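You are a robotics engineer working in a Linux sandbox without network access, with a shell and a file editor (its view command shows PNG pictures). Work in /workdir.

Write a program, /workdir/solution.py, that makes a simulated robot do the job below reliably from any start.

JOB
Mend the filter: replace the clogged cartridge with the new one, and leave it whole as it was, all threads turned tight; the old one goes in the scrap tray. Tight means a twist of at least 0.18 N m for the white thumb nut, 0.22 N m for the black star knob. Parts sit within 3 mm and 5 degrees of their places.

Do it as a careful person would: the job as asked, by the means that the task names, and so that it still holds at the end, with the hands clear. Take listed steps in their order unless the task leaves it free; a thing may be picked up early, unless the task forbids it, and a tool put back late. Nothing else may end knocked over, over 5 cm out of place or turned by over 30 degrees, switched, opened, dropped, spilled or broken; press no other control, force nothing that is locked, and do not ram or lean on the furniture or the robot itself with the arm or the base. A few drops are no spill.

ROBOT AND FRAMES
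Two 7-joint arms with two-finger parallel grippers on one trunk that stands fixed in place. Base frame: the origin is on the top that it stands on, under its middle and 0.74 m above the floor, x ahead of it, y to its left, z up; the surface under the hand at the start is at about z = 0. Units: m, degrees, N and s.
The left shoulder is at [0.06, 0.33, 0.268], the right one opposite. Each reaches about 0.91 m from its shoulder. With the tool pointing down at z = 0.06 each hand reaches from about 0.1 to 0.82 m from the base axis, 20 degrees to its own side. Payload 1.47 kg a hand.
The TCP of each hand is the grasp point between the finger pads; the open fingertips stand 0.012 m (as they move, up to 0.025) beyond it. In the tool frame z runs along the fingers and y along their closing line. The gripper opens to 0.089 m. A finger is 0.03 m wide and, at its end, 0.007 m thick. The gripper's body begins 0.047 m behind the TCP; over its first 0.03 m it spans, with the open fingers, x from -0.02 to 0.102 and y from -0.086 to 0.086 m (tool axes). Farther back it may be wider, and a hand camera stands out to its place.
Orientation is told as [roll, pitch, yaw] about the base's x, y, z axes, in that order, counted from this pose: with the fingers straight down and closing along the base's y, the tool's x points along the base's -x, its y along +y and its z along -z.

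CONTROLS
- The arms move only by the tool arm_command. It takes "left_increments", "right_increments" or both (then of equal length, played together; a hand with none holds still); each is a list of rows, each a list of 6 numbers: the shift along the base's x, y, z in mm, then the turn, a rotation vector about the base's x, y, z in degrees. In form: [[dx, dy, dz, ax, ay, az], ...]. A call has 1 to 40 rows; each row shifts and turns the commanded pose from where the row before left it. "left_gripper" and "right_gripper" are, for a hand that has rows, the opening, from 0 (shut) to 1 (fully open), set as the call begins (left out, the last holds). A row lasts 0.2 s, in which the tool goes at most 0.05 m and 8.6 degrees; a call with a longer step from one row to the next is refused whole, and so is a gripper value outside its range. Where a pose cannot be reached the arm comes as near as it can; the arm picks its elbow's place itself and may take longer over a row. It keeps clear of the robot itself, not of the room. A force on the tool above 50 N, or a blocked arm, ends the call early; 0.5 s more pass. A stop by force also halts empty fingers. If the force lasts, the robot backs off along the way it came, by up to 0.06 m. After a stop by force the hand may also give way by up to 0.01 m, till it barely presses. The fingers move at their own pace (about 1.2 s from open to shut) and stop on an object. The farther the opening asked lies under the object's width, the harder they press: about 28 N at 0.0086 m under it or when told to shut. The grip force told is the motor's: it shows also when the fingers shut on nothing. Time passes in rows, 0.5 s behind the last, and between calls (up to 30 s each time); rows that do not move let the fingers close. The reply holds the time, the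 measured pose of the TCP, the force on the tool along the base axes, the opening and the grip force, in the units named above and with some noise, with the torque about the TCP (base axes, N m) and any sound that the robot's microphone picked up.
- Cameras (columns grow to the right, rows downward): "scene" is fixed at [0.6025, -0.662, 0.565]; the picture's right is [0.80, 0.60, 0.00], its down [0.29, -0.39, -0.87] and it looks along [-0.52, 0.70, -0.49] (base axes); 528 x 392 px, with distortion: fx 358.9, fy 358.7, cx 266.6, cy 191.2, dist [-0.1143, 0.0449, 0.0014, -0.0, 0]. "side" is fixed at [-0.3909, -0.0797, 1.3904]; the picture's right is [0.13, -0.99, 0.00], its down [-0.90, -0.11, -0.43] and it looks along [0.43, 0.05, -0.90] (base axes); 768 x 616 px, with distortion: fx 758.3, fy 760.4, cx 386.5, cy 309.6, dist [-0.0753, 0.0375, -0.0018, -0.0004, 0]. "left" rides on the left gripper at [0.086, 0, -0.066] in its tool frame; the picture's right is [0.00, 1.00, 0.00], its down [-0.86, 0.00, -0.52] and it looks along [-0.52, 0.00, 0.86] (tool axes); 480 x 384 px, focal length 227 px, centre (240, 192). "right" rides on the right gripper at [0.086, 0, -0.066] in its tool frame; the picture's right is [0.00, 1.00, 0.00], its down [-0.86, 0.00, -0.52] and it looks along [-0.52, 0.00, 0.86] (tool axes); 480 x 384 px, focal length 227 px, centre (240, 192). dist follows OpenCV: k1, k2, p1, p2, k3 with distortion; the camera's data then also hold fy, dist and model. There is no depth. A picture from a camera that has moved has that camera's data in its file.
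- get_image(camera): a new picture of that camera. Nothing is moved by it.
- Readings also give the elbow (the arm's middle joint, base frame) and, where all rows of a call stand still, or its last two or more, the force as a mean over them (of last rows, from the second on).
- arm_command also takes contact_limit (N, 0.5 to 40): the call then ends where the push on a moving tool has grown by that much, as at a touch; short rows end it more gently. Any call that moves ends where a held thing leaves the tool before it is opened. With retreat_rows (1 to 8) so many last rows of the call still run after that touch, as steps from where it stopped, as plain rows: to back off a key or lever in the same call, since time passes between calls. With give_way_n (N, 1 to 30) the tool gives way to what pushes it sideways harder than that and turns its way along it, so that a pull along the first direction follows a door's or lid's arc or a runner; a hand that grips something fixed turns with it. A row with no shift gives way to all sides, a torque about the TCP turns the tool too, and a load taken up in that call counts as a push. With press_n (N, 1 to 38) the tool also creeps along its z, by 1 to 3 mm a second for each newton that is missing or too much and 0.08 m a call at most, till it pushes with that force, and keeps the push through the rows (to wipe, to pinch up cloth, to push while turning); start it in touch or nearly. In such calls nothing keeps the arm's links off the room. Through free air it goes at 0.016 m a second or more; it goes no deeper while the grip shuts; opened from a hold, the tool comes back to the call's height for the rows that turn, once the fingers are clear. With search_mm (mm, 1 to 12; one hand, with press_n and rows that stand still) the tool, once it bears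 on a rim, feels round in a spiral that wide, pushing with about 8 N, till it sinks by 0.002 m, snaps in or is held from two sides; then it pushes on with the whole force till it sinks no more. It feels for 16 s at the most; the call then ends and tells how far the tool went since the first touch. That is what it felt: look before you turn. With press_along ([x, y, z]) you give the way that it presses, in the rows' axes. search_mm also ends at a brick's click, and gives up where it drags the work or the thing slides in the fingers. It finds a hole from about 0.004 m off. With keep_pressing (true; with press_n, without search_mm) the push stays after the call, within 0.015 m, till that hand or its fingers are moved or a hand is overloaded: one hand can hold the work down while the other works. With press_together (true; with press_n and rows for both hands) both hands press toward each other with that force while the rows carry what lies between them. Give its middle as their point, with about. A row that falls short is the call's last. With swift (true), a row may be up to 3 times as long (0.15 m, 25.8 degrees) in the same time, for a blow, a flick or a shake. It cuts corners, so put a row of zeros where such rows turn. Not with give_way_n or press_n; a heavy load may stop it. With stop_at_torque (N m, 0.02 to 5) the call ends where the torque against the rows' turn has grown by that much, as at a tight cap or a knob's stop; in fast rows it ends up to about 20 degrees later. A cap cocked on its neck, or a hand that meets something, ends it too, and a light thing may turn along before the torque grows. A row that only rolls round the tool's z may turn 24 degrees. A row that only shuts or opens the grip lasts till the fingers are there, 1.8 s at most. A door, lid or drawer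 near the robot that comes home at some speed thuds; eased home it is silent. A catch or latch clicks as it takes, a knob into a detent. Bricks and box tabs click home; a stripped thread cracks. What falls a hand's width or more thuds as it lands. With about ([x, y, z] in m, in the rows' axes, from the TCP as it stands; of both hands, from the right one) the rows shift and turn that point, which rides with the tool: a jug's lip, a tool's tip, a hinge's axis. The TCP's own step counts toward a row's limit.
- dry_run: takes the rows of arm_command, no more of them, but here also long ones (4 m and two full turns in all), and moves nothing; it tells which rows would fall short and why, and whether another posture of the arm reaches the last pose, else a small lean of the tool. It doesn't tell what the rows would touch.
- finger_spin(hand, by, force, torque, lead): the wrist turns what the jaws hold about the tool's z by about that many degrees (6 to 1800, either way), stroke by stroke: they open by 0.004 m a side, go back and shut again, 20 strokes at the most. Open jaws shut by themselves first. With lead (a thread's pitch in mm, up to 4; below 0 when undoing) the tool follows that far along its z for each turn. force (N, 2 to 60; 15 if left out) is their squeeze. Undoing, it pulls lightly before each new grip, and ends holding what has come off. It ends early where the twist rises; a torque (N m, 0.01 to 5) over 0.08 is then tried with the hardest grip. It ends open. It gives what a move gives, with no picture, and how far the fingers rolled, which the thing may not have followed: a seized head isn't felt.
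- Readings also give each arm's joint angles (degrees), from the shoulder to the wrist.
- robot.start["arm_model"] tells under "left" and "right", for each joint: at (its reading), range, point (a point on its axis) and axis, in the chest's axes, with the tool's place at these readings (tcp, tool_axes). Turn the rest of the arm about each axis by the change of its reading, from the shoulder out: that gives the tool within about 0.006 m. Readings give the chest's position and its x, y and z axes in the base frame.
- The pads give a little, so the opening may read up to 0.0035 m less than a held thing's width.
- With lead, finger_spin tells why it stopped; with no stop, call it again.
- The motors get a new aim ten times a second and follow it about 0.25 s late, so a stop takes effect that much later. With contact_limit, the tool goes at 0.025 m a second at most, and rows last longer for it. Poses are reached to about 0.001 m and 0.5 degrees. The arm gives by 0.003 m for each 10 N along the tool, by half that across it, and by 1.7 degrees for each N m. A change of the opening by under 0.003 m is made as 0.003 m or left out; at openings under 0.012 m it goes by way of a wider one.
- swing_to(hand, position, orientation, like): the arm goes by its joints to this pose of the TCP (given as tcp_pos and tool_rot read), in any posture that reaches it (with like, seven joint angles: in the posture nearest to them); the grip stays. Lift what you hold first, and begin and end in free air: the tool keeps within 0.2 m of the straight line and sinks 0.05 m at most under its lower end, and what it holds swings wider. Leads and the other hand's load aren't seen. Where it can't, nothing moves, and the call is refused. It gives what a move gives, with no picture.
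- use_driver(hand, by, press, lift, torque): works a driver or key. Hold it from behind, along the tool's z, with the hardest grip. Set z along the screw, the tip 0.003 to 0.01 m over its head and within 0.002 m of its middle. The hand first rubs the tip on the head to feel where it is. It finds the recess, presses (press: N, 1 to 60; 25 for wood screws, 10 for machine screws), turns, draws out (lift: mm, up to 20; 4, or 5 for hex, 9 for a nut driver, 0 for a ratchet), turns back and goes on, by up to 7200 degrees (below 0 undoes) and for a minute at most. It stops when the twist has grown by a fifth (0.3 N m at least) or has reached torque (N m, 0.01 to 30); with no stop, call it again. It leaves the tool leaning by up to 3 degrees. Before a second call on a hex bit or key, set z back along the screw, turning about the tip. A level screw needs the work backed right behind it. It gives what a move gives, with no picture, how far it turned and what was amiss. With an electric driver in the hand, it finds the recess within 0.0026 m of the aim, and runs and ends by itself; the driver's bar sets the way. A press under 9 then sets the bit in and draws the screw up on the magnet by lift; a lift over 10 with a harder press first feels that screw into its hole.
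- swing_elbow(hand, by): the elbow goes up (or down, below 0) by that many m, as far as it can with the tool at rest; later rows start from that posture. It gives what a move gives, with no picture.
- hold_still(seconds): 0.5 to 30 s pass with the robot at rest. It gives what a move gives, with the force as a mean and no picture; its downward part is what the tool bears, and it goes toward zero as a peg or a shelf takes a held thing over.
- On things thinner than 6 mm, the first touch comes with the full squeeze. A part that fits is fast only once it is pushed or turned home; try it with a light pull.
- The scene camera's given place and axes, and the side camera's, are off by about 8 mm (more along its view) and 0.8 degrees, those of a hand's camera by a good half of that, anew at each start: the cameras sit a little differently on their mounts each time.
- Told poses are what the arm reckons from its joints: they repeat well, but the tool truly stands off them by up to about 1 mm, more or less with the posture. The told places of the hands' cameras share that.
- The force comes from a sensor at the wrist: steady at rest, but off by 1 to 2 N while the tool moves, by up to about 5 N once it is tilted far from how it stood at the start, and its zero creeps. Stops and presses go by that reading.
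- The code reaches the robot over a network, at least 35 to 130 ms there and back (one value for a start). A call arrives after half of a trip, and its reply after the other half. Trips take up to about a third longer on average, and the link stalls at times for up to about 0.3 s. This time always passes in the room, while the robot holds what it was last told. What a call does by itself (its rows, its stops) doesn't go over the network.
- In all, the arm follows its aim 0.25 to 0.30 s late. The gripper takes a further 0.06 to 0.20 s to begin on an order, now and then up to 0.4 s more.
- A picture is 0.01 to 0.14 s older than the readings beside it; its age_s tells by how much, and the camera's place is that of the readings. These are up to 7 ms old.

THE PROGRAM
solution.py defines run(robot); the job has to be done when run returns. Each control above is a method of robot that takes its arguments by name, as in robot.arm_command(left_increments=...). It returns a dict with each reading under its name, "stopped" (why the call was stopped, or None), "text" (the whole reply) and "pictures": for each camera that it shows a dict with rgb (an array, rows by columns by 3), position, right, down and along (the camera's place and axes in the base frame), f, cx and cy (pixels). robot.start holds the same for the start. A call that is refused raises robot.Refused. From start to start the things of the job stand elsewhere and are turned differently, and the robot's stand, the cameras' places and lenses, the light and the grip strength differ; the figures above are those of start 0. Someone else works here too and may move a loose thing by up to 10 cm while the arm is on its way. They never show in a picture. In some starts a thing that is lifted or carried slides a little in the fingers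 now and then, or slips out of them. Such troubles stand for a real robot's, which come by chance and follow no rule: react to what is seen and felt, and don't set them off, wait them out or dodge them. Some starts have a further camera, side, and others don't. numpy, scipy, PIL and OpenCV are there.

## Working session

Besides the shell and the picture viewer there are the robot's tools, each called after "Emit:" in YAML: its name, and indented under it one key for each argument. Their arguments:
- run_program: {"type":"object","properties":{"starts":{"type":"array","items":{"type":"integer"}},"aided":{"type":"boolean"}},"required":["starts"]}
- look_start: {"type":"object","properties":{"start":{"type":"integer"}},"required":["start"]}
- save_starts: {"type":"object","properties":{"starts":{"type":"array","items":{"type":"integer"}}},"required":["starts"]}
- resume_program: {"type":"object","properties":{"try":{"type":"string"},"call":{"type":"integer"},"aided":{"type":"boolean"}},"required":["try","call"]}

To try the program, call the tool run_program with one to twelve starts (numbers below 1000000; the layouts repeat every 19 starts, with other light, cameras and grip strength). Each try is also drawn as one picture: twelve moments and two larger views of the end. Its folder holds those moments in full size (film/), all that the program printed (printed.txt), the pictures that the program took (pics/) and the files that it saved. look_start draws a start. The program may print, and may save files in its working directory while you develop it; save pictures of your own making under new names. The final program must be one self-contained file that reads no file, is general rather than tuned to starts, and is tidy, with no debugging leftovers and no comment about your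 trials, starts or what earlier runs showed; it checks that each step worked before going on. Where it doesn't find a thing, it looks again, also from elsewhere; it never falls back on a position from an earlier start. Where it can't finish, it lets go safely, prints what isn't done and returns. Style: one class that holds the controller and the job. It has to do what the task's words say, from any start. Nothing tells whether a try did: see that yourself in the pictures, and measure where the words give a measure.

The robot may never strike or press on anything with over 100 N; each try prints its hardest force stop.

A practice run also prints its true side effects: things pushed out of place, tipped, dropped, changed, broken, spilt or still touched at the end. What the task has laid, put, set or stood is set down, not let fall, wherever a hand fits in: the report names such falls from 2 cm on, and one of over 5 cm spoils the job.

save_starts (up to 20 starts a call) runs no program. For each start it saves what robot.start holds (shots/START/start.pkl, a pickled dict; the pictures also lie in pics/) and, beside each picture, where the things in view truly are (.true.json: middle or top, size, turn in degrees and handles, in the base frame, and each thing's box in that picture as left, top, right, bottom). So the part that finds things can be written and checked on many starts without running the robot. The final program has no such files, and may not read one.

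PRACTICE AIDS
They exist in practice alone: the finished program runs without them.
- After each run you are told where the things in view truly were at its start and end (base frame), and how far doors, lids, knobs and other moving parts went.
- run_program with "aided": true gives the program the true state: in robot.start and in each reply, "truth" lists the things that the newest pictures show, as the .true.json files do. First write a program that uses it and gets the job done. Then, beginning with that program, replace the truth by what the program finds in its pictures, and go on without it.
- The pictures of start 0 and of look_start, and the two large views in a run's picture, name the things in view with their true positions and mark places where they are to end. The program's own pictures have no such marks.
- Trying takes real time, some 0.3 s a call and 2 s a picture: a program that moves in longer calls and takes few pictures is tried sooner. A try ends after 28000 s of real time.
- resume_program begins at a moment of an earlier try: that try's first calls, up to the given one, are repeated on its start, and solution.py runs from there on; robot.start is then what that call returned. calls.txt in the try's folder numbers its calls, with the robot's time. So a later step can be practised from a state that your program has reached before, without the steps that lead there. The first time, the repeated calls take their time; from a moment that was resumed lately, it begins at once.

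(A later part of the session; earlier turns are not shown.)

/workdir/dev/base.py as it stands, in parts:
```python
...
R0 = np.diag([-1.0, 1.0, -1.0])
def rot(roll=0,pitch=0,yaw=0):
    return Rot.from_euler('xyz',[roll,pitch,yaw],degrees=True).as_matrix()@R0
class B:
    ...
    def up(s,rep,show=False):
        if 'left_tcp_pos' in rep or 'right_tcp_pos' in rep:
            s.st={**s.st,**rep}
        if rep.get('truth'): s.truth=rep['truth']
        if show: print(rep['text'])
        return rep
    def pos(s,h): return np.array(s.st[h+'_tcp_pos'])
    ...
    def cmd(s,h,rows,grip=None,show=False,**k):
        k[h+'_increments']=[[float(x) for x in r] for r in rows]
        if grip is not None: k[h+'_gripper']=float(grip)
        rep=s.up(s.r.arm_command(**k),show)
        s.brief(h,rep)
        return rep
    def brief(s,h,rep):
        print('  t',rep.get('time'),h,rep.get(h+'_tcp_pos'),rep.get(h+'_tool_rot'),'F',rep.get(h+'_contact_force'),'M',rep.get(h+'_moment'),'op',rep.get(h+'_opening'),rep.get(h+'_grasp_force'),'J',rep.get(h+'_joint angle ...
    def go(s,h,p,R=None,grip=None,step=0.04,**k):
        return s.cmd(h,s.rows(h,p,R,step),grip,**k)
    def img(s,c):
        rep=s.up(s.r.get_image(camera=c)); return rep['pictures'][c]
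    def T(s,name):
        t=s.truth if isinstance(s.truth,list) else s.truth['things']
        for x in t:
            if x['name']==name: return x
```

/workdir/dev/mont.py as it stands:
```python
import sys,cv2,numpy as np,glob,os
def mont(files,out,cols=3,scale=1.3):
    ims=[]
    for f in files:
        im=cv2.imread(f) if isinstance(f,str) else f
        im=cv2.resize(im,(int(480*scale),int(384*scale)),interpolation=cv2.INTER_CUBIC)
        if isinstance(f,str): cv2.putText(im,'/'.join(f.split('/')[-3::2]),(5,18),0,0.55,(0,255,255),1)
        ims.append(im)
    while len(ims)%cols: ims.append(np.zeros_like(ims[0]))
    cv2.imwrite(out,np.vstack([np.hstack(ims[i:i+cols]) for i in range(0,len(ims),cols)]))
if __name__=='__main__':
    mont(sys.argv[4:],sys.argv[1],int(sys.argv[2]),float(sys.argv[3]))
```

```bash
cd /workdir; cat runs/009_start2/printed.txt | cut -c1-260 | head -22 ; tail -3 runs/009_start2/calls.txt;  python3 dev/mont.py v/a.png 4 1.0 $(ls runs/009_start2/pics/*.png | tail -12)
```

```text
[0.2327, -0.552, 0.3659]
  t 508.7 right [0.2175, -0.0334, 0.2669] [-0.1, -33.0, 60.2] F [0.0, -1.5, 0.1] M [0.14, 0.03, 0.06] op 0.056 27.8 J [78.5, -56.6, -15.8, 164.4, -25.7, 40.2, -159.2] stop None
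   elbow [0.0311, -0.5449, 0.4712] {'stopped': None, 'time': 508.7, 'pictures': {}}
  t 509.9 right [0.2177, -0.0333, 0.2666] [-0.1, -33.0, 60.2] F [0.0, -1.5, -0.2] M [0.16, 0.03, 0.07] op 0.056 28.2 J [69.5, -55.3, -7.1, 165.2, -13.0, 37.5, -168.5] stop None
   elbow [-0.0081, -0.53, 0.4778] {'stopped': None, 'time': 509.9, 'pictures': {}}
  t 511.6 left [0.35, 0.3797, 0.5503] [0.0, -0.1, -0.1] F [-0.4, 0.2, 0.0] M [-0.03, -0.06, -0.02] op 0.0888 0.0 J [61.7, -29.6, -37.1, 78.0, -21.2, 124.4, -164.1] stop None
  t 514.5 right [0.2359, 0.245, 0.2675] [0.0, -33.2, 76.8] F [0.0, -1.3, -0.3] M [0.14, 0.0, 0.03] op 0.056 27.2 J [175.3, -29.8, -95.0, 115.6, -50.0, 34.8, -150.9] stop None
  t 515.4 right [0.2359, 0.2447, 0.2673] [0.0, -33.2, 76.8] F [-0.1, -1.4, -0.4] M [0.16, 0.0, 0.03] op 0.056 28.2 J [175.3, -29.7, -95.0, 115.6, -49.9, 34.8, -151.0] stop None
   elbow [0.213, -0.2903, 0.5201] {'stopped': None, 'time': 515.4, 'pictures': {}}
  t 516.7 right [0.2369, 0.2452, 0.2639] [0.0, -33.2, 76.8] F [-0.1, -1.3, -0.1] M [0.11, 0.01, 0.02] op 0.056 27.9 J [175.3, -39.2, -90.8, 114.4, -61.5, 41.6, -144.8] stop None
  t 517.6 right [0.2367, 0.2454, 0.2622] [0.0, -33.2, 76.8] F [-0.1, -1.0, -0.1] M [0.09, 0.01, 0.01] op 0.056 27.4 J [175.4, -39.2, -91.0, 114.5, -61.7, 41.4, -144.7] stop None
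{'name': 'clogged cartridge', 'centre': [0.238, 0.249, 0.243], 'size': [0.056, 0.056, 0.06], 'yaw': -73.0, 'tilt': 0, 'foot_top_z': [0.212, 0.273]}
Traceback (most recent call last):
  File "solution.py", line 54, in run
    assert b.pos(h)[2]<0.07
           ^^^^^^^^^^^^^^^^
AssertionError
115 517.6 s arm_command
116 517.8 s get_image
117 517.9 s get_image
```

View /workdir/v/a.png

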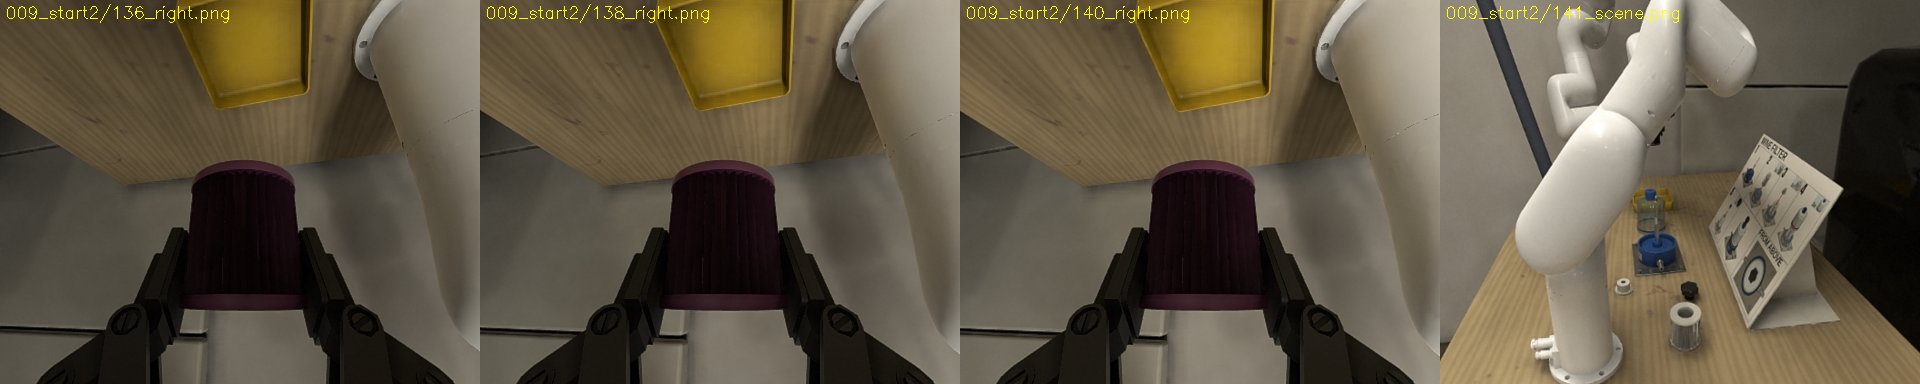

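```bash
cd /workdir; cat > dev/kin.py <<'EOF'
class Kin:
    def __init__(s,model,chest):
        s.at=np.array(model['at']); s.rng=np.array(model['range'])
        s.pt=np.array(model['point'])+chest; s.ax=np.array(model['axis']); s.ax/=np.linalg.norm(s.ax,axis=1)[:,None]
        s.tcp=np.array(model['tcp'])+chest; s.R=np.array(model['tool_axes']).T
    def fk(s,q):
        q=np.atleast_2d(q); n=len(q)
        R=np.tile(np.eye(3),(n,1,1)); t=np.zeros((n,3)); P=[];A=[]
        for i in range(7):
            P.append(R@s.pt[i]+t); A.append(R@s.ax[i])
            r=Rot.from_rotvec(np.radians(q[:,i]-s.at[i])[:,None]*s.ax[i]).as_matrix()
            t=t+np.einsum('nij,nj->ni',R,s.pt[i]-r@s.pt[i]); R=R@r
        return R@s.tcp+t,R@s.R,np.stack(P,1),np.stack(A,1)
    def ik(s,p,R,q0,j3=0.0,it=40):
        q=np.array(np.atleast_2d(q0),float); q[:,2]=j3
        for _ in range(it):
            tp,tR,P,A=s.fk(q)
            e=np.hstack([p-tp,0.2*Rot.from_matrix(R@tR.transpose(0,2,1)).as_rotvec()])
            J=np.concatenate([np.cross(A,tp[:,None]-P),0.2*A],2).transpose(0,2,1); J[:,:,2]=0
            dq=np.einsum('nji,nj->ni',J,np.linalg.solve(J@J.transpose(0,2,1)+1e-5*np.eye(6),e[...,None])[...,0])
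            dq*=np.minimum(1,0.4/np.abs(dq).max(1,keepdims=True).clip(1e-9))
            q+=np.degrees(dq)
        return q,np.linalg.norm(e,axis=1)
EOF
cat > dev/t1.py <<'EOF'
exec(open('dev/base.py').read()); exec(open('dev/kin.py').read())
np.set_printoptions(precision=3,suppress=True,linewidth=200)
st=pickle.load(open('shots/2/start.pkl','rb'))
for h in ['left','right']:
    k=Kin(st['arm_model'][h],np.array(st['chest position']))
    p,R,P,A=k.fk(np.zeros(7)); print(h,p,R,P,A,sep='\n')
k=Kin(st['arm_model']['right'],np.array(st['chest position']))
for q in [[175.3, -39.2, -90.8, 114.4, -61.5, 41.6, -144.8],[119.8, -71.2, -84.3, 171.3, -112.8, 54.2, -114.9],[111.8, -54.8, -70.1, 178.5, -68.9, 55.4, -70.2]]:
    p,R,P,A=k.fk(q); print(p,Rot.from_matrix(R[0]@R0).as_euler('xyz',degrees=True),P[0,3])
print(k.ik(np.array([0.24,0.305,0.05]),rot(0,-33,80),[70,0,0,100,0,60,-150]))
EOF
python3 dev/t1.py
```

```text
left
[[-0.041  0.33   1.15 ]]
[[[-1.  0.  0.]
  [-0. -1.  0.]
  [ 0.  0.  1.]]]
[[[ 0.06   0.33   0.268]
  [ 0.06   0.33   0.268]
  [ 0.06   0.33   0.561]
  [ 0.112  0.33   0.561]
  [ 0.035  0.33   0.904]
  [ 0.035  0.33   0.904]
  [-0.041  0.33   1.001]]]
[[[ 0.  0. -1.]
  [-0.  1.  0.]
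  [ 0.  0. -1.]
  [-0.  1. -0.]
  [-0. -0. -1.]
  [-0.  1. -0.]
  [-0. -0. -1.]]]
right
[[-0.041 -0.33   1.15 ]]
[[[-1.  0. -0.]
  [-0. -1.  0.]
  [-0.  0.  1.]]]
[[[ 0.06  -0.33   0.268]
  [ 0.06  -0.33   0.268]
  [ 0.06  -0.33   0.561]
  [ 0.112 -0.33   0.561]
  [ 0.035 -0.33   0.904]
  [ 0.035 -0.33   0.904]
  [-0.041 -0.33   1.001]]]
[[[ 0.  0.  1.]
  [-0.  1.  0.]
  [-0.  0.  1.]
  [-0.  1. -0.]
  [ 0.  0.  1.]
  [-0.  1. -0.]
  [-0.  0.  1.]]]
[[0.236 0.246 0.264]] [  0.032 -33.22   76.808] [ 0.249 -0.293  0.495]
[[ 0.218 -0.033  0.085]] [ -0.063 -33.094  60.224] [ 0.242 -0.543  0.367]
[[ 0.13  -0.149  0.033]] [-0.13   0.145  0.171] [ 0.191 -0.524  0.451]
(array([[  78.285,   37.705,    0.   ,  108.288,   42.633,    1.387, -224.054]]), array([0.]))
```

```bash
cd /workdir; cat > dev/t2.py <<'EOF'
exec(open('dev/base.py').read())
import sys; sys.path.insert(0,'dev')
from mont import mont
def proj(pic,P):
    d=np.asarray(P,float)-pic['position']; z=d@pic['along']; x=d@pic['right']/z; y=d@pic['down']/z
    if 'dist' in pic:
        k1,k2,p1,p2,k3=pic['dist']; r2=x*x+y*y; s=1+k1*r2+k2*r2*r2
        x,y=x*s+2*p1*x*y+p2*(r2+2*x*x),y*s+p1*(r2+2*y*y)+2*p2*x*y
    return np.stack([pic['f']*x+pic['cx'],pic.get('fy',pic['f'])*y+pic['cy']],-1)
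ims=[]
for s,c in [(3,'scene'),(17,'scene'),(7,'scene'),(0,'side'),(13,'side'),(1,'scene')]:
    pic=pickle.load(open(f'shots/{s}/start.pkl','rb'))['pictures'][c]
    im=cv2.resize(pic['rgb'][...,::-1],None,fx=2,fy=2)
    def line(P,col):
        cv2.polylines(im,[(proj(pic,P)*2).astype(np.int32)],False,col,1)
    line(np.linspace([0.005,0,0.1],[-0.13,0,0.7],10),(0,255,0))
    for z in (0.07,0.095): line([[-0.1,-.025,z],[0.065,-.025,z],[0.065,.025,z],[-0.1,.025,z],[-0.1,-.025,z]],(0,0,255))
    a=np.linspace(0,6.3,30)
    for z in (0,0.04): line(np.stack([0.045*np.cos(a),0.045*np.sin(a),0*a+z],1),(255,255,0))
    for y in (-.33,.33):
      for z,r in ((0,0.063),(0.1,0.047),(0.2,0.047)): line(np.stack([0.06+r*np.cos(a),y+r*np.sin(a),0*a+z],1),(255,0,255))
    ims.append(im)
mont(ims,'v/a.png',3,1.33)
EOF
python3 dev/t2.py
```

```text
(no output)
```

View /workdir/v/a.png

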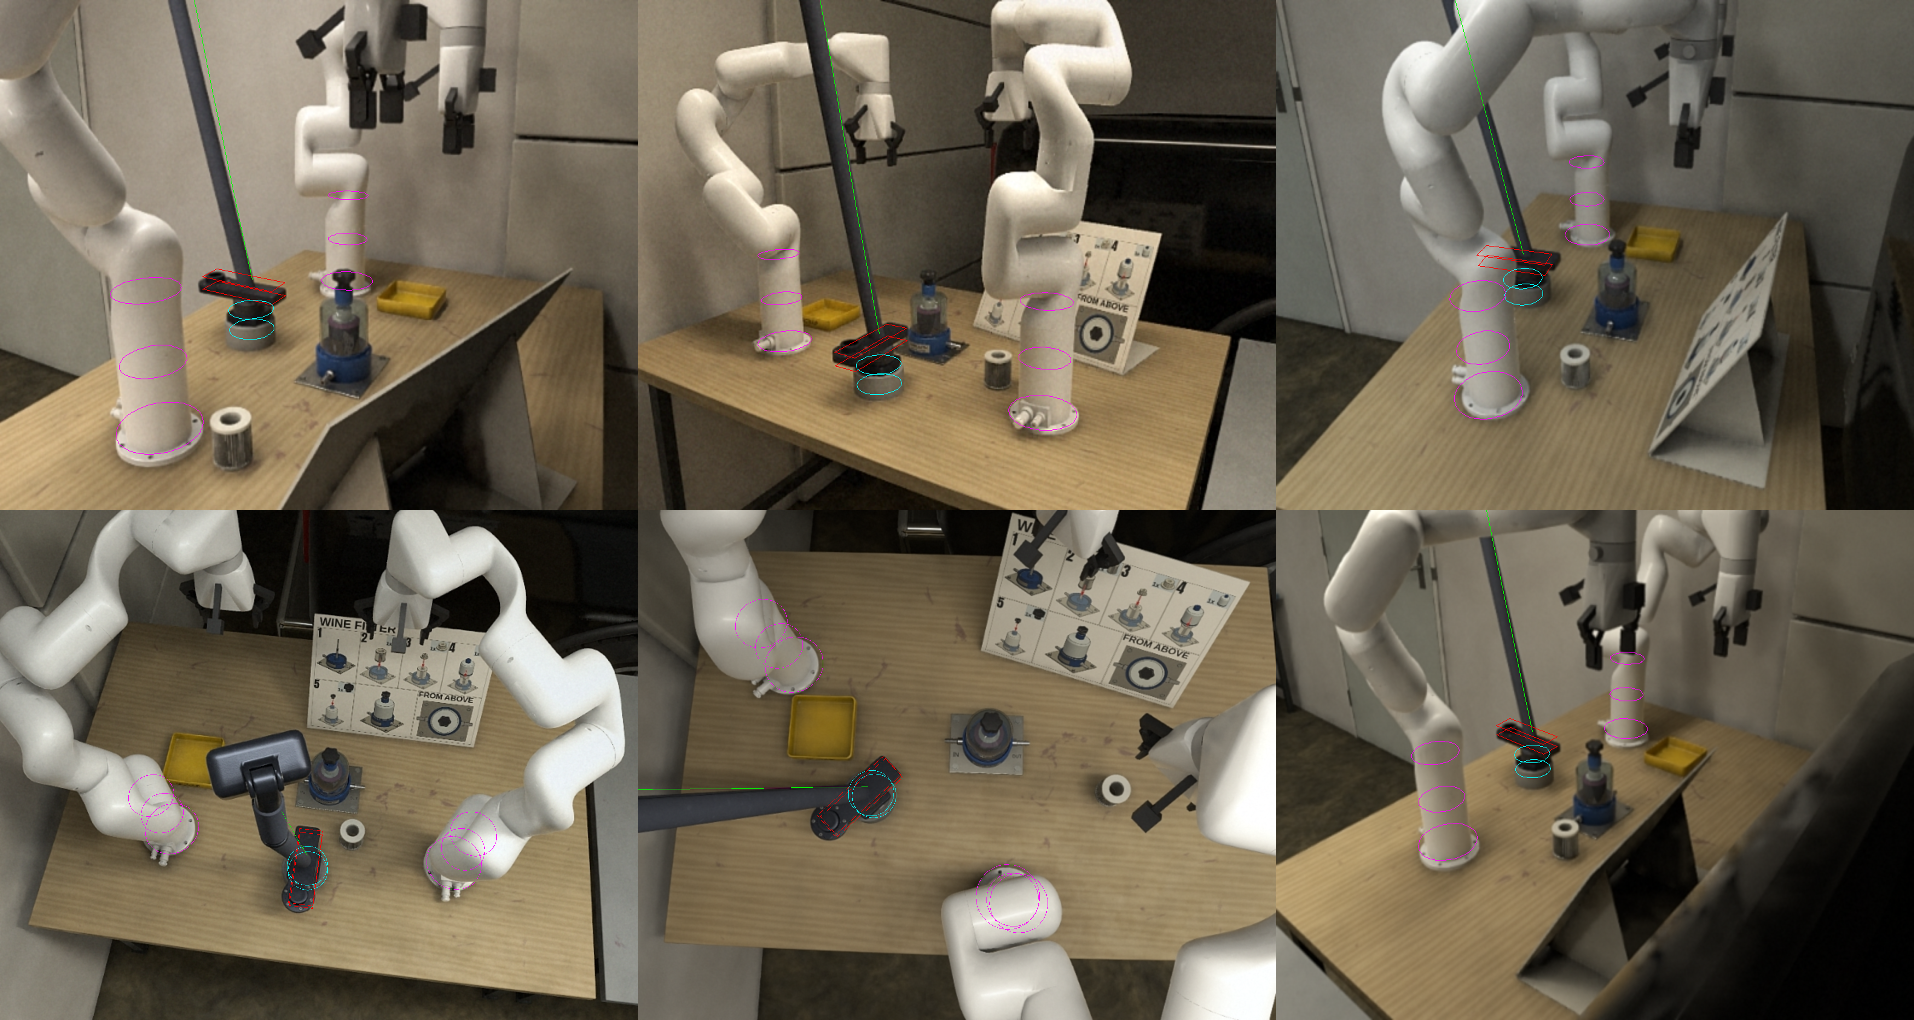

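```bash
cd /workdir; cat > dev/b2.py <<'EOF'
def tilt(yaw,t=33): return rot(0,-t,yaw)
P=lambda xy,zz,R: np.array([*xy,zz])-0.008*R[:,2]
def swing(b,h,p,R,n=1):
    k=b.kin[h]; p0=b.pos(h); Ra=b.R(h); q=np.array(b.st[h+'_joint angles']); j3=q[2]
    w=Rot.from_matrix(R@Ra.T).as_rotvec()
    for i in range(1,n+1):
        pi=p0+(np.array(p)-p0)*i/n; Ri=Rot.from_rotvec(w*i/n).as_matrix()@Ra
        az=np.degrees(np.arctan2(pi[1]-k.pt[0][1],pi[0]-k.pt[0][0]))*(1 if h=='right' else -1)
        q,e=k.ik(pi,Ri,[az,-10,0,120,0,60,q[6]]); q=q[0]; q[6]=(q[6]+180)%360-180
        print('   want',q.round(1),e)
        r=b.up(b.r.swing_to(hand=h,position=pi.tolist(),orientation=Rot.from_matrix(Ri@R0).as_euler('xyz',degrees=True).tolist(),like=q.tolist())); b.brief(h,r)
def mk(robot):
    b=B(robot); st=pickle.load(open('/workdir/shots/2/start.pkl','rb')) if 'arm_model' not in robot.start else robot.start
    b.kin={h:Kin(st['arm_model'][h],np.array(st['chest position'])) for h in ('left','right')}
    return b
EOF
cat > dev/e2.py <<'EOF'
def run(robot):
    print('arm_model' in robot.start)
    b=mk(robot)
    h='right'
    c=np.array([0.22,-0.03])
    b.go('left',[0.35,0.38,0.55],rot())
    swing(b,h,P(c,0.26,tilt(20)),tilt(20))
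    t=np.array([0.24,0.305])
    R=tilt(-20)
    swing(b,h,P([0.3,0.1],0.26,R),R)
    R=tilt(-110)
    swing(b,h,P([0.26,0.2],0.26,R),R)
    swing(b,h,P(t,0.2,R),R); b.img(h); print(b.T('clogged cartridge'))
    b.go(h,P(t,0.07,R),R); b.img(h)
    b.go(h,P(t,0.04,R),R,contact_limit=3); b.img(h); print(b.T('clogged cartridge')); b.img('scene')
    assert b.pos(h)[2]<0.07
    b.cmd(h,[[0]*6],grip=1); b.img(h)
    b.go(h,P(t,0.24,R),R); b.img(h); print(b.T('clogged cartridge'))
    swing(b,h,P(c,0.26,R),R)
    n=np.array([0.238,-0.319])
    R=tilt(-100)
    swing(b,h,P(n,0.24,R),R); b.img(h)
    b.go(h,P(n,0.12,R),R); b.img(h)
    b.go(h,P(n,0.044,R),R,contact_limit=4); b.img(h); b.img('scene')
    b.cmd(h,[[0]*6],grip=0.4); b.img(h)
    b.go(h,P(n,0.23,R),R); b.img(h); print(b.T('cartridge'))
    R=tilt(-40)
    swing(b,h,P(c,0.23,R),R); b.img(h); print(b.T('cartridge'))
EOF
cat dev/base.py dev/kin.py dev/b2.py dev/e2.py > solution.py
```

```text
(no output)
```

Emit:
resume_program:
  try: "008_start2"
  call: 106
  aided: true

```text
start 2: the program crashed; ended at 513 s after 4 calls; force stops 0; side effects: filter clogged is still touched; picture: runs/010_start2/film.png
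truly, at the start (base frame, m): cartridge middle [0.238, -0.319, 0.03], turned 156.0 degrees; clear filter bell middle [0.22, -0.03, 0.091], turned -90.0 degrees; white thumb nut middle [0.22, -0.03, 0.104], turned -90.0 degrees; black star knob middle [0.22, -0.03, 0.161], turned -90.0 degrees; clogged cartridge middle [0.22, -0.03, 0.064], turned -90.0 degrees; filter scrap top [0.24, 0.305, 0.004], turned -90.0 degrees; leaflet middle [0.47, -0.115, 0.133], turned -94.0 degrees; scrap tray middle [0.24, 0.305, 0.015], turned -90.0 degrees
truly, at the end (base frame, m): cartridge middle [0.238, -0.319, 0.03], turned 156.0 degrees; clear filter bell middle [0.221, 0.13, 0.057], turned -90.0 degrees; white thumb nut middle [0.13, -0.149, 0.01], turned -92.0 degrees; black star knob middle [0.27, -0.199, 0.014], turned 90.0 degrees; clogged cartridge middle [0.3, 0.1, 0.246], turned -170.0 degrees; filter scrap top [0.24, 0.305, 0.004], turned -90.0 degrees; leaflet middle [0.47, -0.115, 0.133], turned -94.0 degrees; scrap tray middle [0.24, 0.305, 0.015], turned -90.0 degrees
True
  t 508.9 left [0.35, 0.3798, 0.5504] [0.0, -0.1, 0.0] F [-0.3, 0.5, 0.2] M [-0.08, -0.05, 0.0] op 0.0888 0.1 J [61.7, -29.5, -37.2, 77.9, -21.2, 124.4, -164.1] stop None
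   want [  77.7  -43.8    0.   155.3  -34.3   54.7 -105.5] [1.20471504e-16]
  t 510.7 right [0.2161, -0.0315, 0.2665] [0.1, -33.1, 20.1] F [0.3, -1.6, -0.4] M [0.19, 0.06, 0.13] op 0.056 28.1 J [77.0, -44.0, 0.6, 155.5, -33.9, 54.2, -105.9] stop None
   want [ 75.5   3.8   0.  110.5 -34.6  72.7 -71.8] [2.14225139e-16]
  t 512.5 right [0.2959, 0.1015, 0.2661] [0.1, -33.2, -20.1] F [0.3, -0.1, -0.5] M [0.02, 0.06, 0.0] op 0.056 28.0 J [73.0, 3.8, 2.8, 110.6, -35.0, 72.8, -71.3] stop None
   want [ 69.5  50.6   0.   37.9  -0.3 124.2  -0.6] [0.03935299]
Traceback (most recent call last):
  File "solution.py", line 87, in run
    swing(b,h,P([0.26,0.2],0.26,R),R)
    ~~~~~^^^^^^^^^^^^^^^^^^^^^^^^^^^^
  File "solution.py", line 71, in swing
    r=b.up(b.r.swing_to(hand=h,position=pi.tolist(),orientation=Rot.from_matrix(Ri@R0).as_euler('xyz',degrees=True).tolist(),like=q.tolist())); b.brief(h,r)
           ~~~~~~~~~~~~^^^^^^^^^^^^^^^^^^^^^^^^^^^^^^^^^^^^^^^^^^^^^^^^^^^^^^^^^^^^^^^^^^^^^^^^^^^^^^^^^^^^^^^^^^^^^^^^^^^^^^^^^^^^^^^^^^^^^^
Refused: it found no way there; nothing moved
```

```bash
cd /workdir; cat runs/010_start2/printed.txt | cut -c1-240 | head -22 ; tail -3 runs/010_start2/calls.txt;  python3 dev/mont.py v/a.png 4 0.8 $(ls runs/010_start2/pics/*.png | tail -12)
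```

```text
True
  t 508.9 left [0.35, 0.3798, 0.5504] [0.0, -0.1, 0.0] F [-0.3, 0.5, 0.2] M [-0.08, -0.05, 0.0] op 0.0888 0.1 J [61.7, -29.5, -37.2, 77.9, -21.2, 124.4, -164.1] stop None
   want [  77.7  -43.8    0.   155.3  -34.3   54.7 -105.5] [1.20471504e-16]
  t 510.7 right [0.2161, -0.0315, 0.2665] [0.1, -33.1, 20.1] F [0.3, -1.6, -0.4] M [0.19, 0.06, 0.13] op 0.056 28.1 J [77.0, -44.0, 0.6, 155.5, -33.9, 54.2, -105.9] stop None
   want [ 75.5   3.8   0.  110.5 -34.6  72.7 -71.8] [2.14225139e-16]
  t 512.5 right [0.2959, 0.1015, 0.2661] [0.1, -33.2, -20.1] F [0.3, -0.1, -0.5] M [0.02, 0.06, 0.0] op 0.056 28.0 J [73.0, 3.8, 2.8, 110.6, -35.0, 72.8, -71.3] stop None
   want [ 69.5  50.6   0.   37.9  -0.3 124.2  -0.6] [0.03935299]
Traceback (most recent call last):
  File "solution.py", line 87, in run
    swing(b,h,P([0.26,0.2],0.26,R),R)
    ~~~~~^^^^^^^^^^^^^^^^^^^^^^^^^^^^
  File "solution.py", line 71, in swing
    r=b.up(b.r.swing_to(hand=h,position=pi.tolist(),orientation=Rot.from_matrix(Ri@R0).as_euler('xyz',degrees=True).tolist(),like=q.tolist())); b.brief(h,r)
           ~~~~~~~~~~~~^^^^^^^^^^^^^^^^^^^^^^^^^^^^^^^^^^^^^^^^^^^^^^^^^^^^^^^^^^^^^^^^^^^^^^^^^^^^^^^^^^^^^^^^^^^^^^^^^^^^^^^^^^^^^^^^^^^^^^
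107 508.9 s arm_command
108 510.7 s swing_to
109 512.5 s swing_tols: cannot access 'runs/010_start2/pics/*.png': No such file or directory
Traceback (most recent call last):
  File "/workdir/dev/mont.py", line 12, in <module>
    mont(sys.argv[4:],sys.argv[1],int(sys.argv[2]),float(sys.argv[3]))
    ~~~~^^^^^^^^^^^^^^^^^^^^^^^^^^^^^^^^^^^^^^^^^^^^^^^^^^^^^^^^^^^^^^
  File "/workdir/dev/mont.py", line 10, in mont
    cv2.imwrite(out,np.vstack([np.hstack(ims[i:i+cols]) for i in range(0,len(ims),cols)]))
                    ~~~~~~~~~^^^^^^^^^^^^^^^^^^^^^^^^^^^^^^^^^^^^^^^^^^^^^^^^^^^^^^^^^^^^
ValueError: need at least one array to concatenate
```

View /workdir/v/a.png

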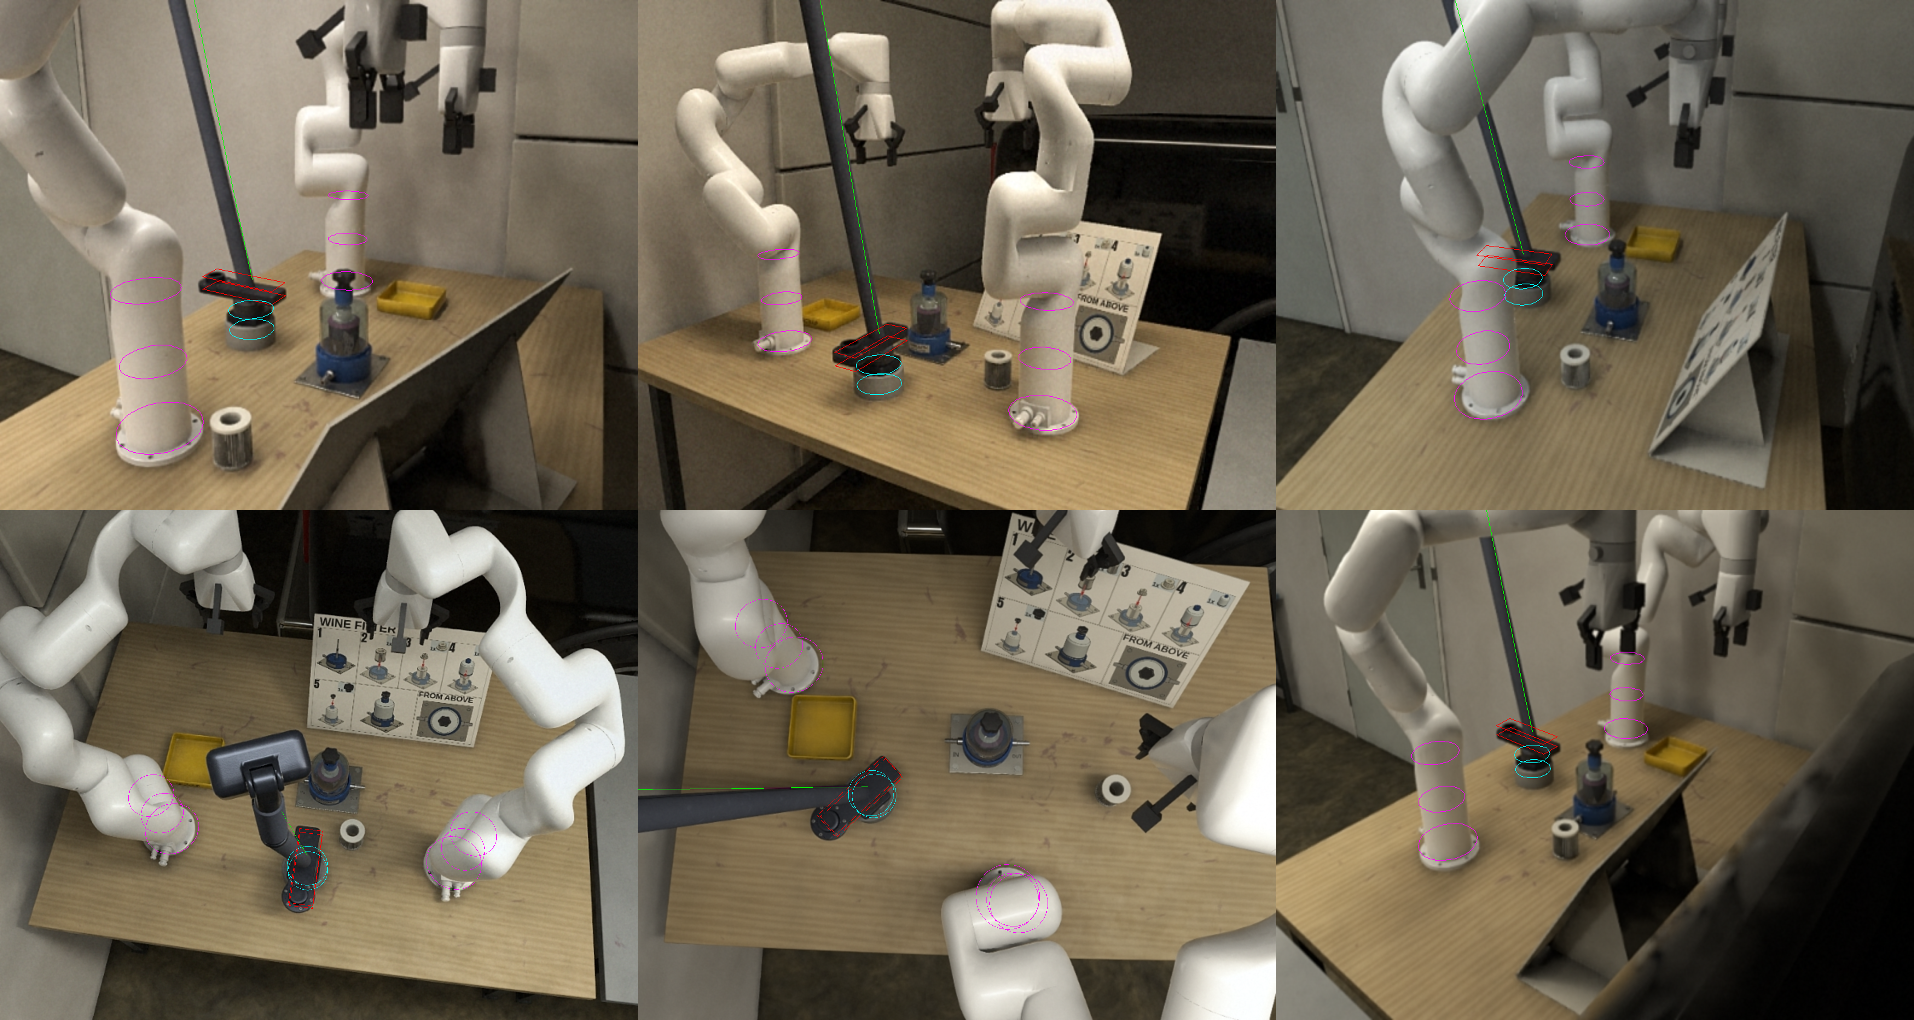

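```bash
cd /workdir; python3 - <<'EOF'
s=open('dev/e2.py').read()
s=s.replace("""    R=tilt(-20)
    swing(b,h,P([0.3,0.1],0.26,R),R)
    R=tilt(-110)
    swing(b,h,P([0.26,0.2],0.26,R),R)
""","""    R=tilt(55)
    swing(b,h,P([0.3,0.1],0.26,R),R)
""").replace("swing(b,h,P(c,0.26,R),R)\n    n=","swing(b,h,P(c,0.26,tilt(0)),tilt(0))\n    n=")
open('dev/e2.py','w').write(s)
EOF
cat dev/base.py dev/kin.py dev/b2.py dev/e2.py > solution.py
```

```text
(no output)
```

Emit:
resume_program:
  try: "008_start2"
  call: 106
  aided: true

```text
start 2: the program ran to its end; ended at 537 s after 28 calls; force stops 0; side effects: filter cartridge is still touched; picture: runs/011_start2/film.png
truly, at the start (base frame, m): cartridge middle [0.238, -0.319, 0.03], turned 156.0 degrees; clear filter bell middle [0.22, -0.03, 0.091], turned -90.0 degrees; white thumb nut middle [0.22, -0.03, 0.104], turned -90.0 degrees; black star knob middle [0.22, -0.03, 0.161], turned -90.0 degrees; clogged cartridge middle [0.22, -0.03, 0.064], turned -90.0 degrees; filter scrap top [0.24, 0.305, 0.004], turned -90.0 degrees; leaflet middle [0.47, -0.115, 0.133], turned -94.0 degrees; scrap tray middle [0.24, 0.305, 0.015], turned -90.0 degrees
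truly, at the end (base frame, m): cartridge middle [0.221, -0.031, 0.216], turned -145.0 degrees; clear filter bell middle [0.221, 0.13, 0.057], turned -90.0 degrees; white thumb nut middle [0.13, -0.149, 0.01], turned -92.0 degrees; black star knob middle [0.27, -0.199, 0.014], turned 90.0 degrees; clogged cartridge middle [0.24, 0.305, 0.034], turned -95.0 degrees; filter scrap top [0.24, 0.305, 0.004], turned -90.0 degrees; leaflet middle [0.47, -0.115, 0.133], turned -94.0 degrees; scrap tray middle [0.24, 0.305, 0.015], turned -90.0 degrees
 hand): the force on the tool changed by as much as was asked; the commanded pose now lies on the row's line, as far along as the tool got
{'name': 'clogged cartridge', 'centre': [0.24, 0.305, 0.034], 'size': [0.056, 0.056, 0.06], 'yaw': -95.0, 'tilt': 0, 'foot_top_z': [0.004, 0.064]}
  t 519.9 right [0.2372, 0.301, 0.054] [0.0, -33.1, 55.3] F [-0.1, -1.3, 0.4] M [0.14, 0.02, 0.05] op 0.0888 0.0 J [85.3, 36.9, -13.9, 108.8, -37.8, 5.0, -122.0] stop None
  t 521.7 right [0.2376, 0.3016, 0.2462] [-0.2, -32.7, 55.1] F [0.0, -1.4, 0.2] M [0.17, 0.01, 0.08] op 0.0888 0.1 J [73.1, 16.8, 3.5, 104.3, -25.3, 30.4, -140.1] stop None
{'name': 'clogged cartridge', 'centre': [0.24, 0.305, 0.034], 'size': [0.056, 0.056, 0.06], 'yaw': -95.0, 'tilt': 0, 'foot_top_z': [0.004, 0.064]}
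   want [ 82.6 -33.8   0.  146.7 -35.9  67.  -83. ] [1.80612091e-16]
  t 523.8 right [0.2152, -0.0306, 0.2663] [0.2, -32.9, 0.0] F [-0.1, -0.7, 0.3] M [0.09, 0.02, 0.06] op 0.0888 0.1 J [80.8, -34.1, 1.4, 147.1, -35.0, 66.2, -83.8] stop None
   want [ 36.9 -44.7   0.  152.1 -22.   97.5 -41.1] [2.74622282e-16]
  t 525.5 right [0.2389, -0.3153, 0.2463] [-0.1, -32.8, -100.0] F [0.2, 2.5, -0.9] M [-0.41, 0.06, 0.03] op 0.0888 0.1 J [36.2, -44.9, 0.4, 152.2, -21.8, 97.2, -41.6] stop None
  t 526.9 right [0.2377, -0.3144, 0.1266] [-0.3, -33.3, -99.8] F [0.2, 2.3, -1.4] M [-0.4, 0.09, 0.03] op 0.0888 0.0 J [35.1, -34.5, -0.7, 166.4, -24.2, 74.4, -33.4] stop None
  t 530.7 right [0.2395, -0.3147, 0.0515] [0.3, -33.2, -100.1] F [0.3, 2.4, -0.9] M [-0.38, 0.06, 0.02] op 0.0888 0.0 J [32.0, -18.0, -0.8, 170.3, -30.7, 55.0, -24.8] stop None
  t 532.4 right [0.2394, -0.3146, 0.0516] [0.3, -33.1, -100.0] F [0.0, 2.3, -0.6] M [-0.37, 0.08, 0.03] op 0.054 28.0 J [32.0, -18.1, -0.8, 170.3, -30.7, 55.0, -24.9] stop None
  t 534.2 right [0.2393, -0.3141, 0.2369] [0.3, -33.0, -100.2] F [0.5, 2.4, -1.0] M [-0.36, 0.07, 0.01] op 0.054 27.7 J [36.1, -44.5, 0.7, 153.6, -21.7, 95.5, -40.7] stop None
{'name': 'cartridge', 'centre': [0.239, -0.318, 0.215], 'size': [0.056, 0.056, 0.06], 'yaw': 155.0, 'tilt': 0, 'foot_top_z': [0.185, 0.245]}
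   want [ 81.3 -13.3   0.  131.7 -28.1  81.4 -49.5] [2.78729128e-16]
  t 536.8 right [0.2172, -0.0278, 0.2372] [0.1, -33.2, -40.0] F [0.4, 0.4, -1.1] M [-0.08, 0.02, -0.04] op 0.054 27.7 J [78.9, -13.4, 2.3, 131.7, -27.8, 81.3, -49.8] stop None
{'name': 'cartridge', 'centre': [0.221, -0.031, 0.216], 'size': [0.056, 0.056, 0.06], 'yaw': -145.0, 'tilt': 0, 'foot_top_z': [0.185, 0.246]}
```

```bash
cd /workdir; cat runs/011_start2/printed.txt | cut -c1-240 | head -22 ; tail -3 runs/011_start2/calls.txt;  python3 dev/mont.py v/a.png 4 0.8 $(ls runs/011_start2/pics/*.png | tail -12)
```

```text
True
  t 508.9 left [0.35, 0.3798, 0.5504] [0.0, -0.1, 0.0] F [-0.3, 0.5, 0.2] M [-0.08, -0.05, 0.0] op 0.0888 0.1 J [61.7, -29.5, -37.2, 77.9, -21.2, 124.4, -164.1] stop None
   want [  77.7  -43.8    0.   155.3  -34.3   54.7 -105.5] [1.20471504e-16]
  t 510.7 right [0.2159, -0.0316, 0.2665] [0.1, -33.2, 19.8] F [0.1, -1.3, -0.1] M [0.16, 0.05, 0.11] op 0.056 28.1 J [76.8, -43.9, 0.8, 155.5, -33.9, 54.3, -105.6] stop None
   want [  61.3  -16.9    0.   141.5   -8.9   22.9 -166.5] [2.62712513e-16]
  t 512.7 right [0.2977, 0.096, 0.267] [-0.1, -33.1, 55.2] F [-0.1, -1.5, -0.2] M [0.17, 0.01, 0.08] op 0.056 28.0 J [61.7, -17.1, -0.4, 141.6, -9.1, 22.8, -166.5] stop None
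   want [  75.6   19.5    0.   107.3  -27.7   24.4 -137. ] [3.78176998e-16]
  t 514.5 right [0.2372, 0.3015, 0.2063] [0.0, -33.0, 54.9] F [0.2, -1.4, -0.4] M [0.17, 0.05, 0.1] op 0.056 27.8 J [77.7, 19.5, -2.2, 107.4, -26.5, 24.1, -137.5] stop None
{'name': 'clogged cartridge', 'centre': [0.24, 0.305, 0.187], 'size': [0.056, 0.056, 0.06], 'yaw': -95.0, 'tilt': 0, 'foot_top_z': [0.157, 0.217]}
  t 516.0 right [0.2389, 0.3015, 0.0773] [0.0, -33.1, 54.9] F [0.2, -1.6, 0.3] M [0.14, 0.08, 0.08] op 0.056 27.9 J [83.9, 33.7, -11.9, 109.2, -36.2, 8.0, -124.5] stop None
  t 518.2 right [0.2372, 0.301, 0.054] [0.0, -33.1, 55.3] F [-0.3, -1.5, 0.8] M [0.17, 0.01, 0.07] op 0.056 28.2 J [85.3, 36.9, -13.9, 108.8, -37.8, 5.0, -122.0] stop stopped in row 1 (right hand): the force on the tool changed by as much a
{'name': 'clogged cartridge', 'centre': [0.24, 0.305, 0.034], 'size': [0.056, 0.056, 0.06], 'yaw': -95.0, 'tilt': 0, 'foot_top_z': [0.004, 0.064]}
  t 519.9 right [0.2372, 0.301, 0.054] [0.0, -33.1, 55.3] F [-0.1, -1.3, 0.4] M [0.14, 0.02, 0.05] op 0.0888 0.0 J [85.3, 36.9, -13.9, 108.8, -37.8, 5.0, -122.0] stop None
  t 521.7 right [0.2376, 0.3016, 0.2462] [-0.2, -32.7, 55.1] F [0.0, -1.4, 0.2] M [0.17, 0.01, 0.08] op 0.0888 0.1 J [73.1, 16.8, 3.5, 104.3, -25.3, 30.4, -140.1] stop None
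{'name': 'clogged cartridge', 'centre': [0.24, 0.305, 0.034], 'size': [0.056, 0.056, 0.06], 'yaw': -95.0, 'tilt': 0, 'foot_top_z': [0.004, 0.064]}
   want [ 82.6 -33.8   0.  146.7 -35.9  67.  -83. ] [1.80612091e-16]
  t 523.8 right [0.2152, -0.0306, 0.2663] [0.2, -32.9, 0.0] F [-0.1, -0.7, 0.3] M [0.09, 0.02, 0.06] op 0.0888 0.1 J [80.8, -34.1, 1.4, 147.1, -35.0, 66.2, -83.8] stop None
   want [ 36.9 -44.7   0.  152.1 -22.   97.5 -41.1] [2.74622282e-16]
  t 525.5 right [0.2389, -0.3153, 0.2463] [-0.1, -32.8, -100.0] F [0.2, 2.5, -0.9] M [-0.41, 0.06, 0.03] op 0.0888 0.1 J [36.2, -44.9, 0.4, 152.2, -21.8, 97.2, -41.6] stop None
  t 526.9 right [0.2377, -0.3144, 0.1266] [-0.3, -33.3, -99.8] F [0.2, 2.3, -1.4] M [-0.4, 0.09, 0.03] op 0.0888 0.0 J [35.1, -34.5, -0.7, 166.4, -24.2, 74.4, -33.4] stop None
  t 530.7 right [0.2395, -0.3147, 0.0515] [0.3, -33.2, -100.1] F [0.3, 2.4, -0.9] M [-0.38, 0.06, 0.02] op 0.0888 0.0 J [32.0, -18.0, -0.8, 170.3, -30.7, 55.0, -24.8] stop None
  t 532.4 right [0.2394, -0.3146, 0.0516] [0.3, -33.1, -100.0] F [0.0, 2.3, -0.6] M [-0.37, 0.08, 0.03] op 0.054 28.0 J [32.0, -18.1, -0.8, 170.3, -30.7, 55.0, -24.9] stop None
132 534.3 s get_image
133 536.8 s swing_to
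134 537.0 s get_image
```

```bash
cd /workdir; cat > dev/e2.py <<'EOF'
def run(robot):
    b=mk(robot)
    h='right'
    c=np.array([0.22,-0.03])
    R=tilt(-40)
    b.go(h,P(c,0.15,R),R,contact_limit=5); b.img(h)
    b.go(h,P(c,0.11,R),R,contact_limit=5); b.img(h)
    for off in ([0,0],[0.002,0],[0.004,0],[0.006,0],[0,0]):
        print('offset',off)
        b.go(h,P(c+off,0.11,R),R)
        b.go(h,P(c+off,0.07,R),R,contact_limit=5); b.img(h); print(b.T('cartridge'))
        if off!=[0,0] or not hasattr(b,'x'): b.go(h,P(c+off,0.11,R),R)
        b.x=1
    b.cmd(h,[[0]*6],grip=1)
    b.go(h,P(c,0.24,R),R); b.img(h); print(b.T('cartridge'))
    n=np.array([0.13,-0.149])
    swing(b,h,[*n,0.22],rot(0,0,0))
    b.go(h,[*n,0.08],rot(),grip=0.6); b.img(h)
    b.go(h,[*n,0.033],rot(),contact_limit=4); b.img(h)
    b.cmd(h,[[0]*6],grip=0.1); b.img(h)
    b.go(h,[*n,0.22],rot()); b.img(h); print(b.T('white thumb nut'))
    swing(b,h,[*c,0.21],rot(0,0,-100)); b.img(h); print(b.T('white thumb nut'))
EOF
cat dev/base.py dev/kin.py dev/b2.py dev/e2.py > solution.py
```

```text
(no output)
```

Emit:
resume_program:
  try: "011_start2"
  call: 134
  aided: true

```text
start 2: the program ran to its end; ended at 577 s after 37 calls; force stops 0; side effects: none; picture: runs/012_start2/film.png
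truly, at the start (base frame, m): cartridge middle [0.238, -0.319, 0.03], turned 156.0 degrees; clear filter bell middle [0.22, -0.03, 0.091], turned -90.0 degrees; white thumb nut middle [0.22, -0.03, 0.104], turned -90.0 degrees; black star knob middle [0.22, -0.03, 0.161], turned -90.0 degrees; clogged cartridge middle [0.22, -0.03, 0.064], turned -90.0 degrees; filter scrap top [0.24, 0.305, 0.004], turned -90.0 degrees; leaflet middle [0.47, -0.115, 0.133], turned -94.0 degrees; scrap tray middle [0.24, 0.305, 0.015], turned -90.0 degrees
truly, at the end (base frame, m): cartridge middle [0.221, -0.03, 0.064], turned -145.0 degrees; clear filter bell middle [0.221, 0.13, 0.057], turned -90.0 degrees; white thumb nut middle [0.13, -0.149, 0.01], turned -92.0 degrees; black star knob middle [0.27, -0.199, 0.014], turned 90.0 degrees; clogged cartridge middle [0.24, 0.305, 0.034], turned -95.0 degrees; filter scrap top [0.24, 0.305, 0.004], turned -90.0 degrees; leaflet middle [0.47, -0.115, 0.133], turned -94.0 degrees; scrap tray middle [0.24, 0.305, 0.015], turned -90.0 degrees
.03, -0.04] op 0.054 27.6 J [73.9, -2.0, 5.4, 140.9, -31.9, 62.5, -40.3] stop None
  t 562.5 right [0.2169, -0.0276, 0.0857] [0.0, -32.8, -40.0] F [0.3, 0.4, 0.3] M [-0.08, 0.02, -0.05] op 0.054 27.7 J [73.2, 2.2, 5.5, 142.1, -34.3, 58.0, -37.1] stop stopped in row 1 (right hand): the force on the tool changed by as much as was asked; the commanded pose now lies on the row's line, as far along as the tool got
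{'name': 'cartridge', 'centre': [0.221, -0.03, 0.064], 'size': [0.056, 0.056, 0.06], 'yaw': -145.0, 'tilt': 0, 'foot_top_z': [0.034, 0.095]}
  t 564.1 right [0.2169, -0.0275, 0.0856] [0.0, -32.8, -40.0] F [0.5, 0.4, -0.3] M [-0.05, 0.04, -0.04] op 0.0888 0.0 J [73.2, 2.2, 5.5, 142.0, -34.3, 58.1, -37.0] stop None
  t 565.7 right [0.2167, -0.0271, 0.247] [-0.1, -33.2, -40.1] F [0.8, 0.6, -0.2] M [-0.08, 0.09, -0.07] op 0.0888 0.1 J [72.8, -13.8, 8.0, 130.5, -26.5, 82.3, -51.5] stop None
{'name': 'cartridge', 'centre': [0.221, -0.03, 0.064], 'size': [0.056, 0.056, 0.06], 'yaw': -145.0, 'tilt': 0, 'foot_top_z': [0.034, 0.094]}
   want [  68.8  -61.6    0.   162.2    0.    79.4 -111.2] [2.62923299e-16]
  t 567.9 right [0.1301, -0.1487, 0.2197] [0.1, 0.0, 0.1] F [0.4, 0.8, -0.1] M [-0.13, 0.06, 0.01] op 0.0888 0.1 J [69.2, -61.6, -0.4, 162.2, -0.3, 79.3, -111.0] stop None
  t 569.3 right [0.1301, -0.1489, 0.0804] [-0.2, 0.1, 0.1] F [0.3, 0.4, 0.2] M [-0.05, 0.06, 0.01] op 0.0528 0.1 J [61.8, -49.5, 11.2, 180.9, 11.3, 48.8, -118.5] stop None
  t 570.3 right [0.1303, -0.1493, 0.0762] [0.0, 0.1, 0.0] F [0.3, 0.7, 0.1] M [-0.11, 0.06, 0.01] op 0.0528 0.2 J [55.0, -50.0, 22.1, 181.0, 22.5, 49.1, -125.5] stop None
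  t 571.9 right [0.1303, -0.1492, 0.0762] [0.0, 0.1, 0.0] F [0.4, 0.7, 0.0] M [-0.1, 0.07, 0.01] op 0.0088 0.0 J [55.1, -50.0, 22.0, 181.0, 22.5, 49.1, -125.6] stop None
  t 573.5 right [0.1299, -0.1489, 0.2197] [0.2, 0.0, 0.0] F [0.2, 0.3, -0.3] M [-0.04, 0.05, 0.01] op 0.0088 0.0 J [49.9, -63.8, 14.1, 162.0, 12.9, 81.2, -125.7] stop None
{'name': 'white thumb nut', 'centre': [0.13, -0.149, 0.01], 'size': [0.04, 0.04, 0.02], 'yaw': -92.0, 'tilt': 0, 'foot_top_z': [0.0, 0.02]}
   want [ 61.9 -24.3   0.  143.6   0.   60.7 -18.1] [3.13146391e-16]
  t 576.7 right [0.2201, -0.0297, 0.2103] [0.3, -0.1, -100.1] F [0.3, 0.3, -0.1] M [-0.05, 0.04, 0.01] op 0.0088 0.1 J [60.1, -24.2, 1.9, 143.5, 0.6, 60.7, -18.4] stop None
{'name': 'white thumb nut', 'centre': [0.13, -0.149, 0.01], 'size': [0.04, 0.04, 0.02], 'yaw': -92.0, 'tilt': 0, 'foot_top_z': [0.0, 0.02]}
```

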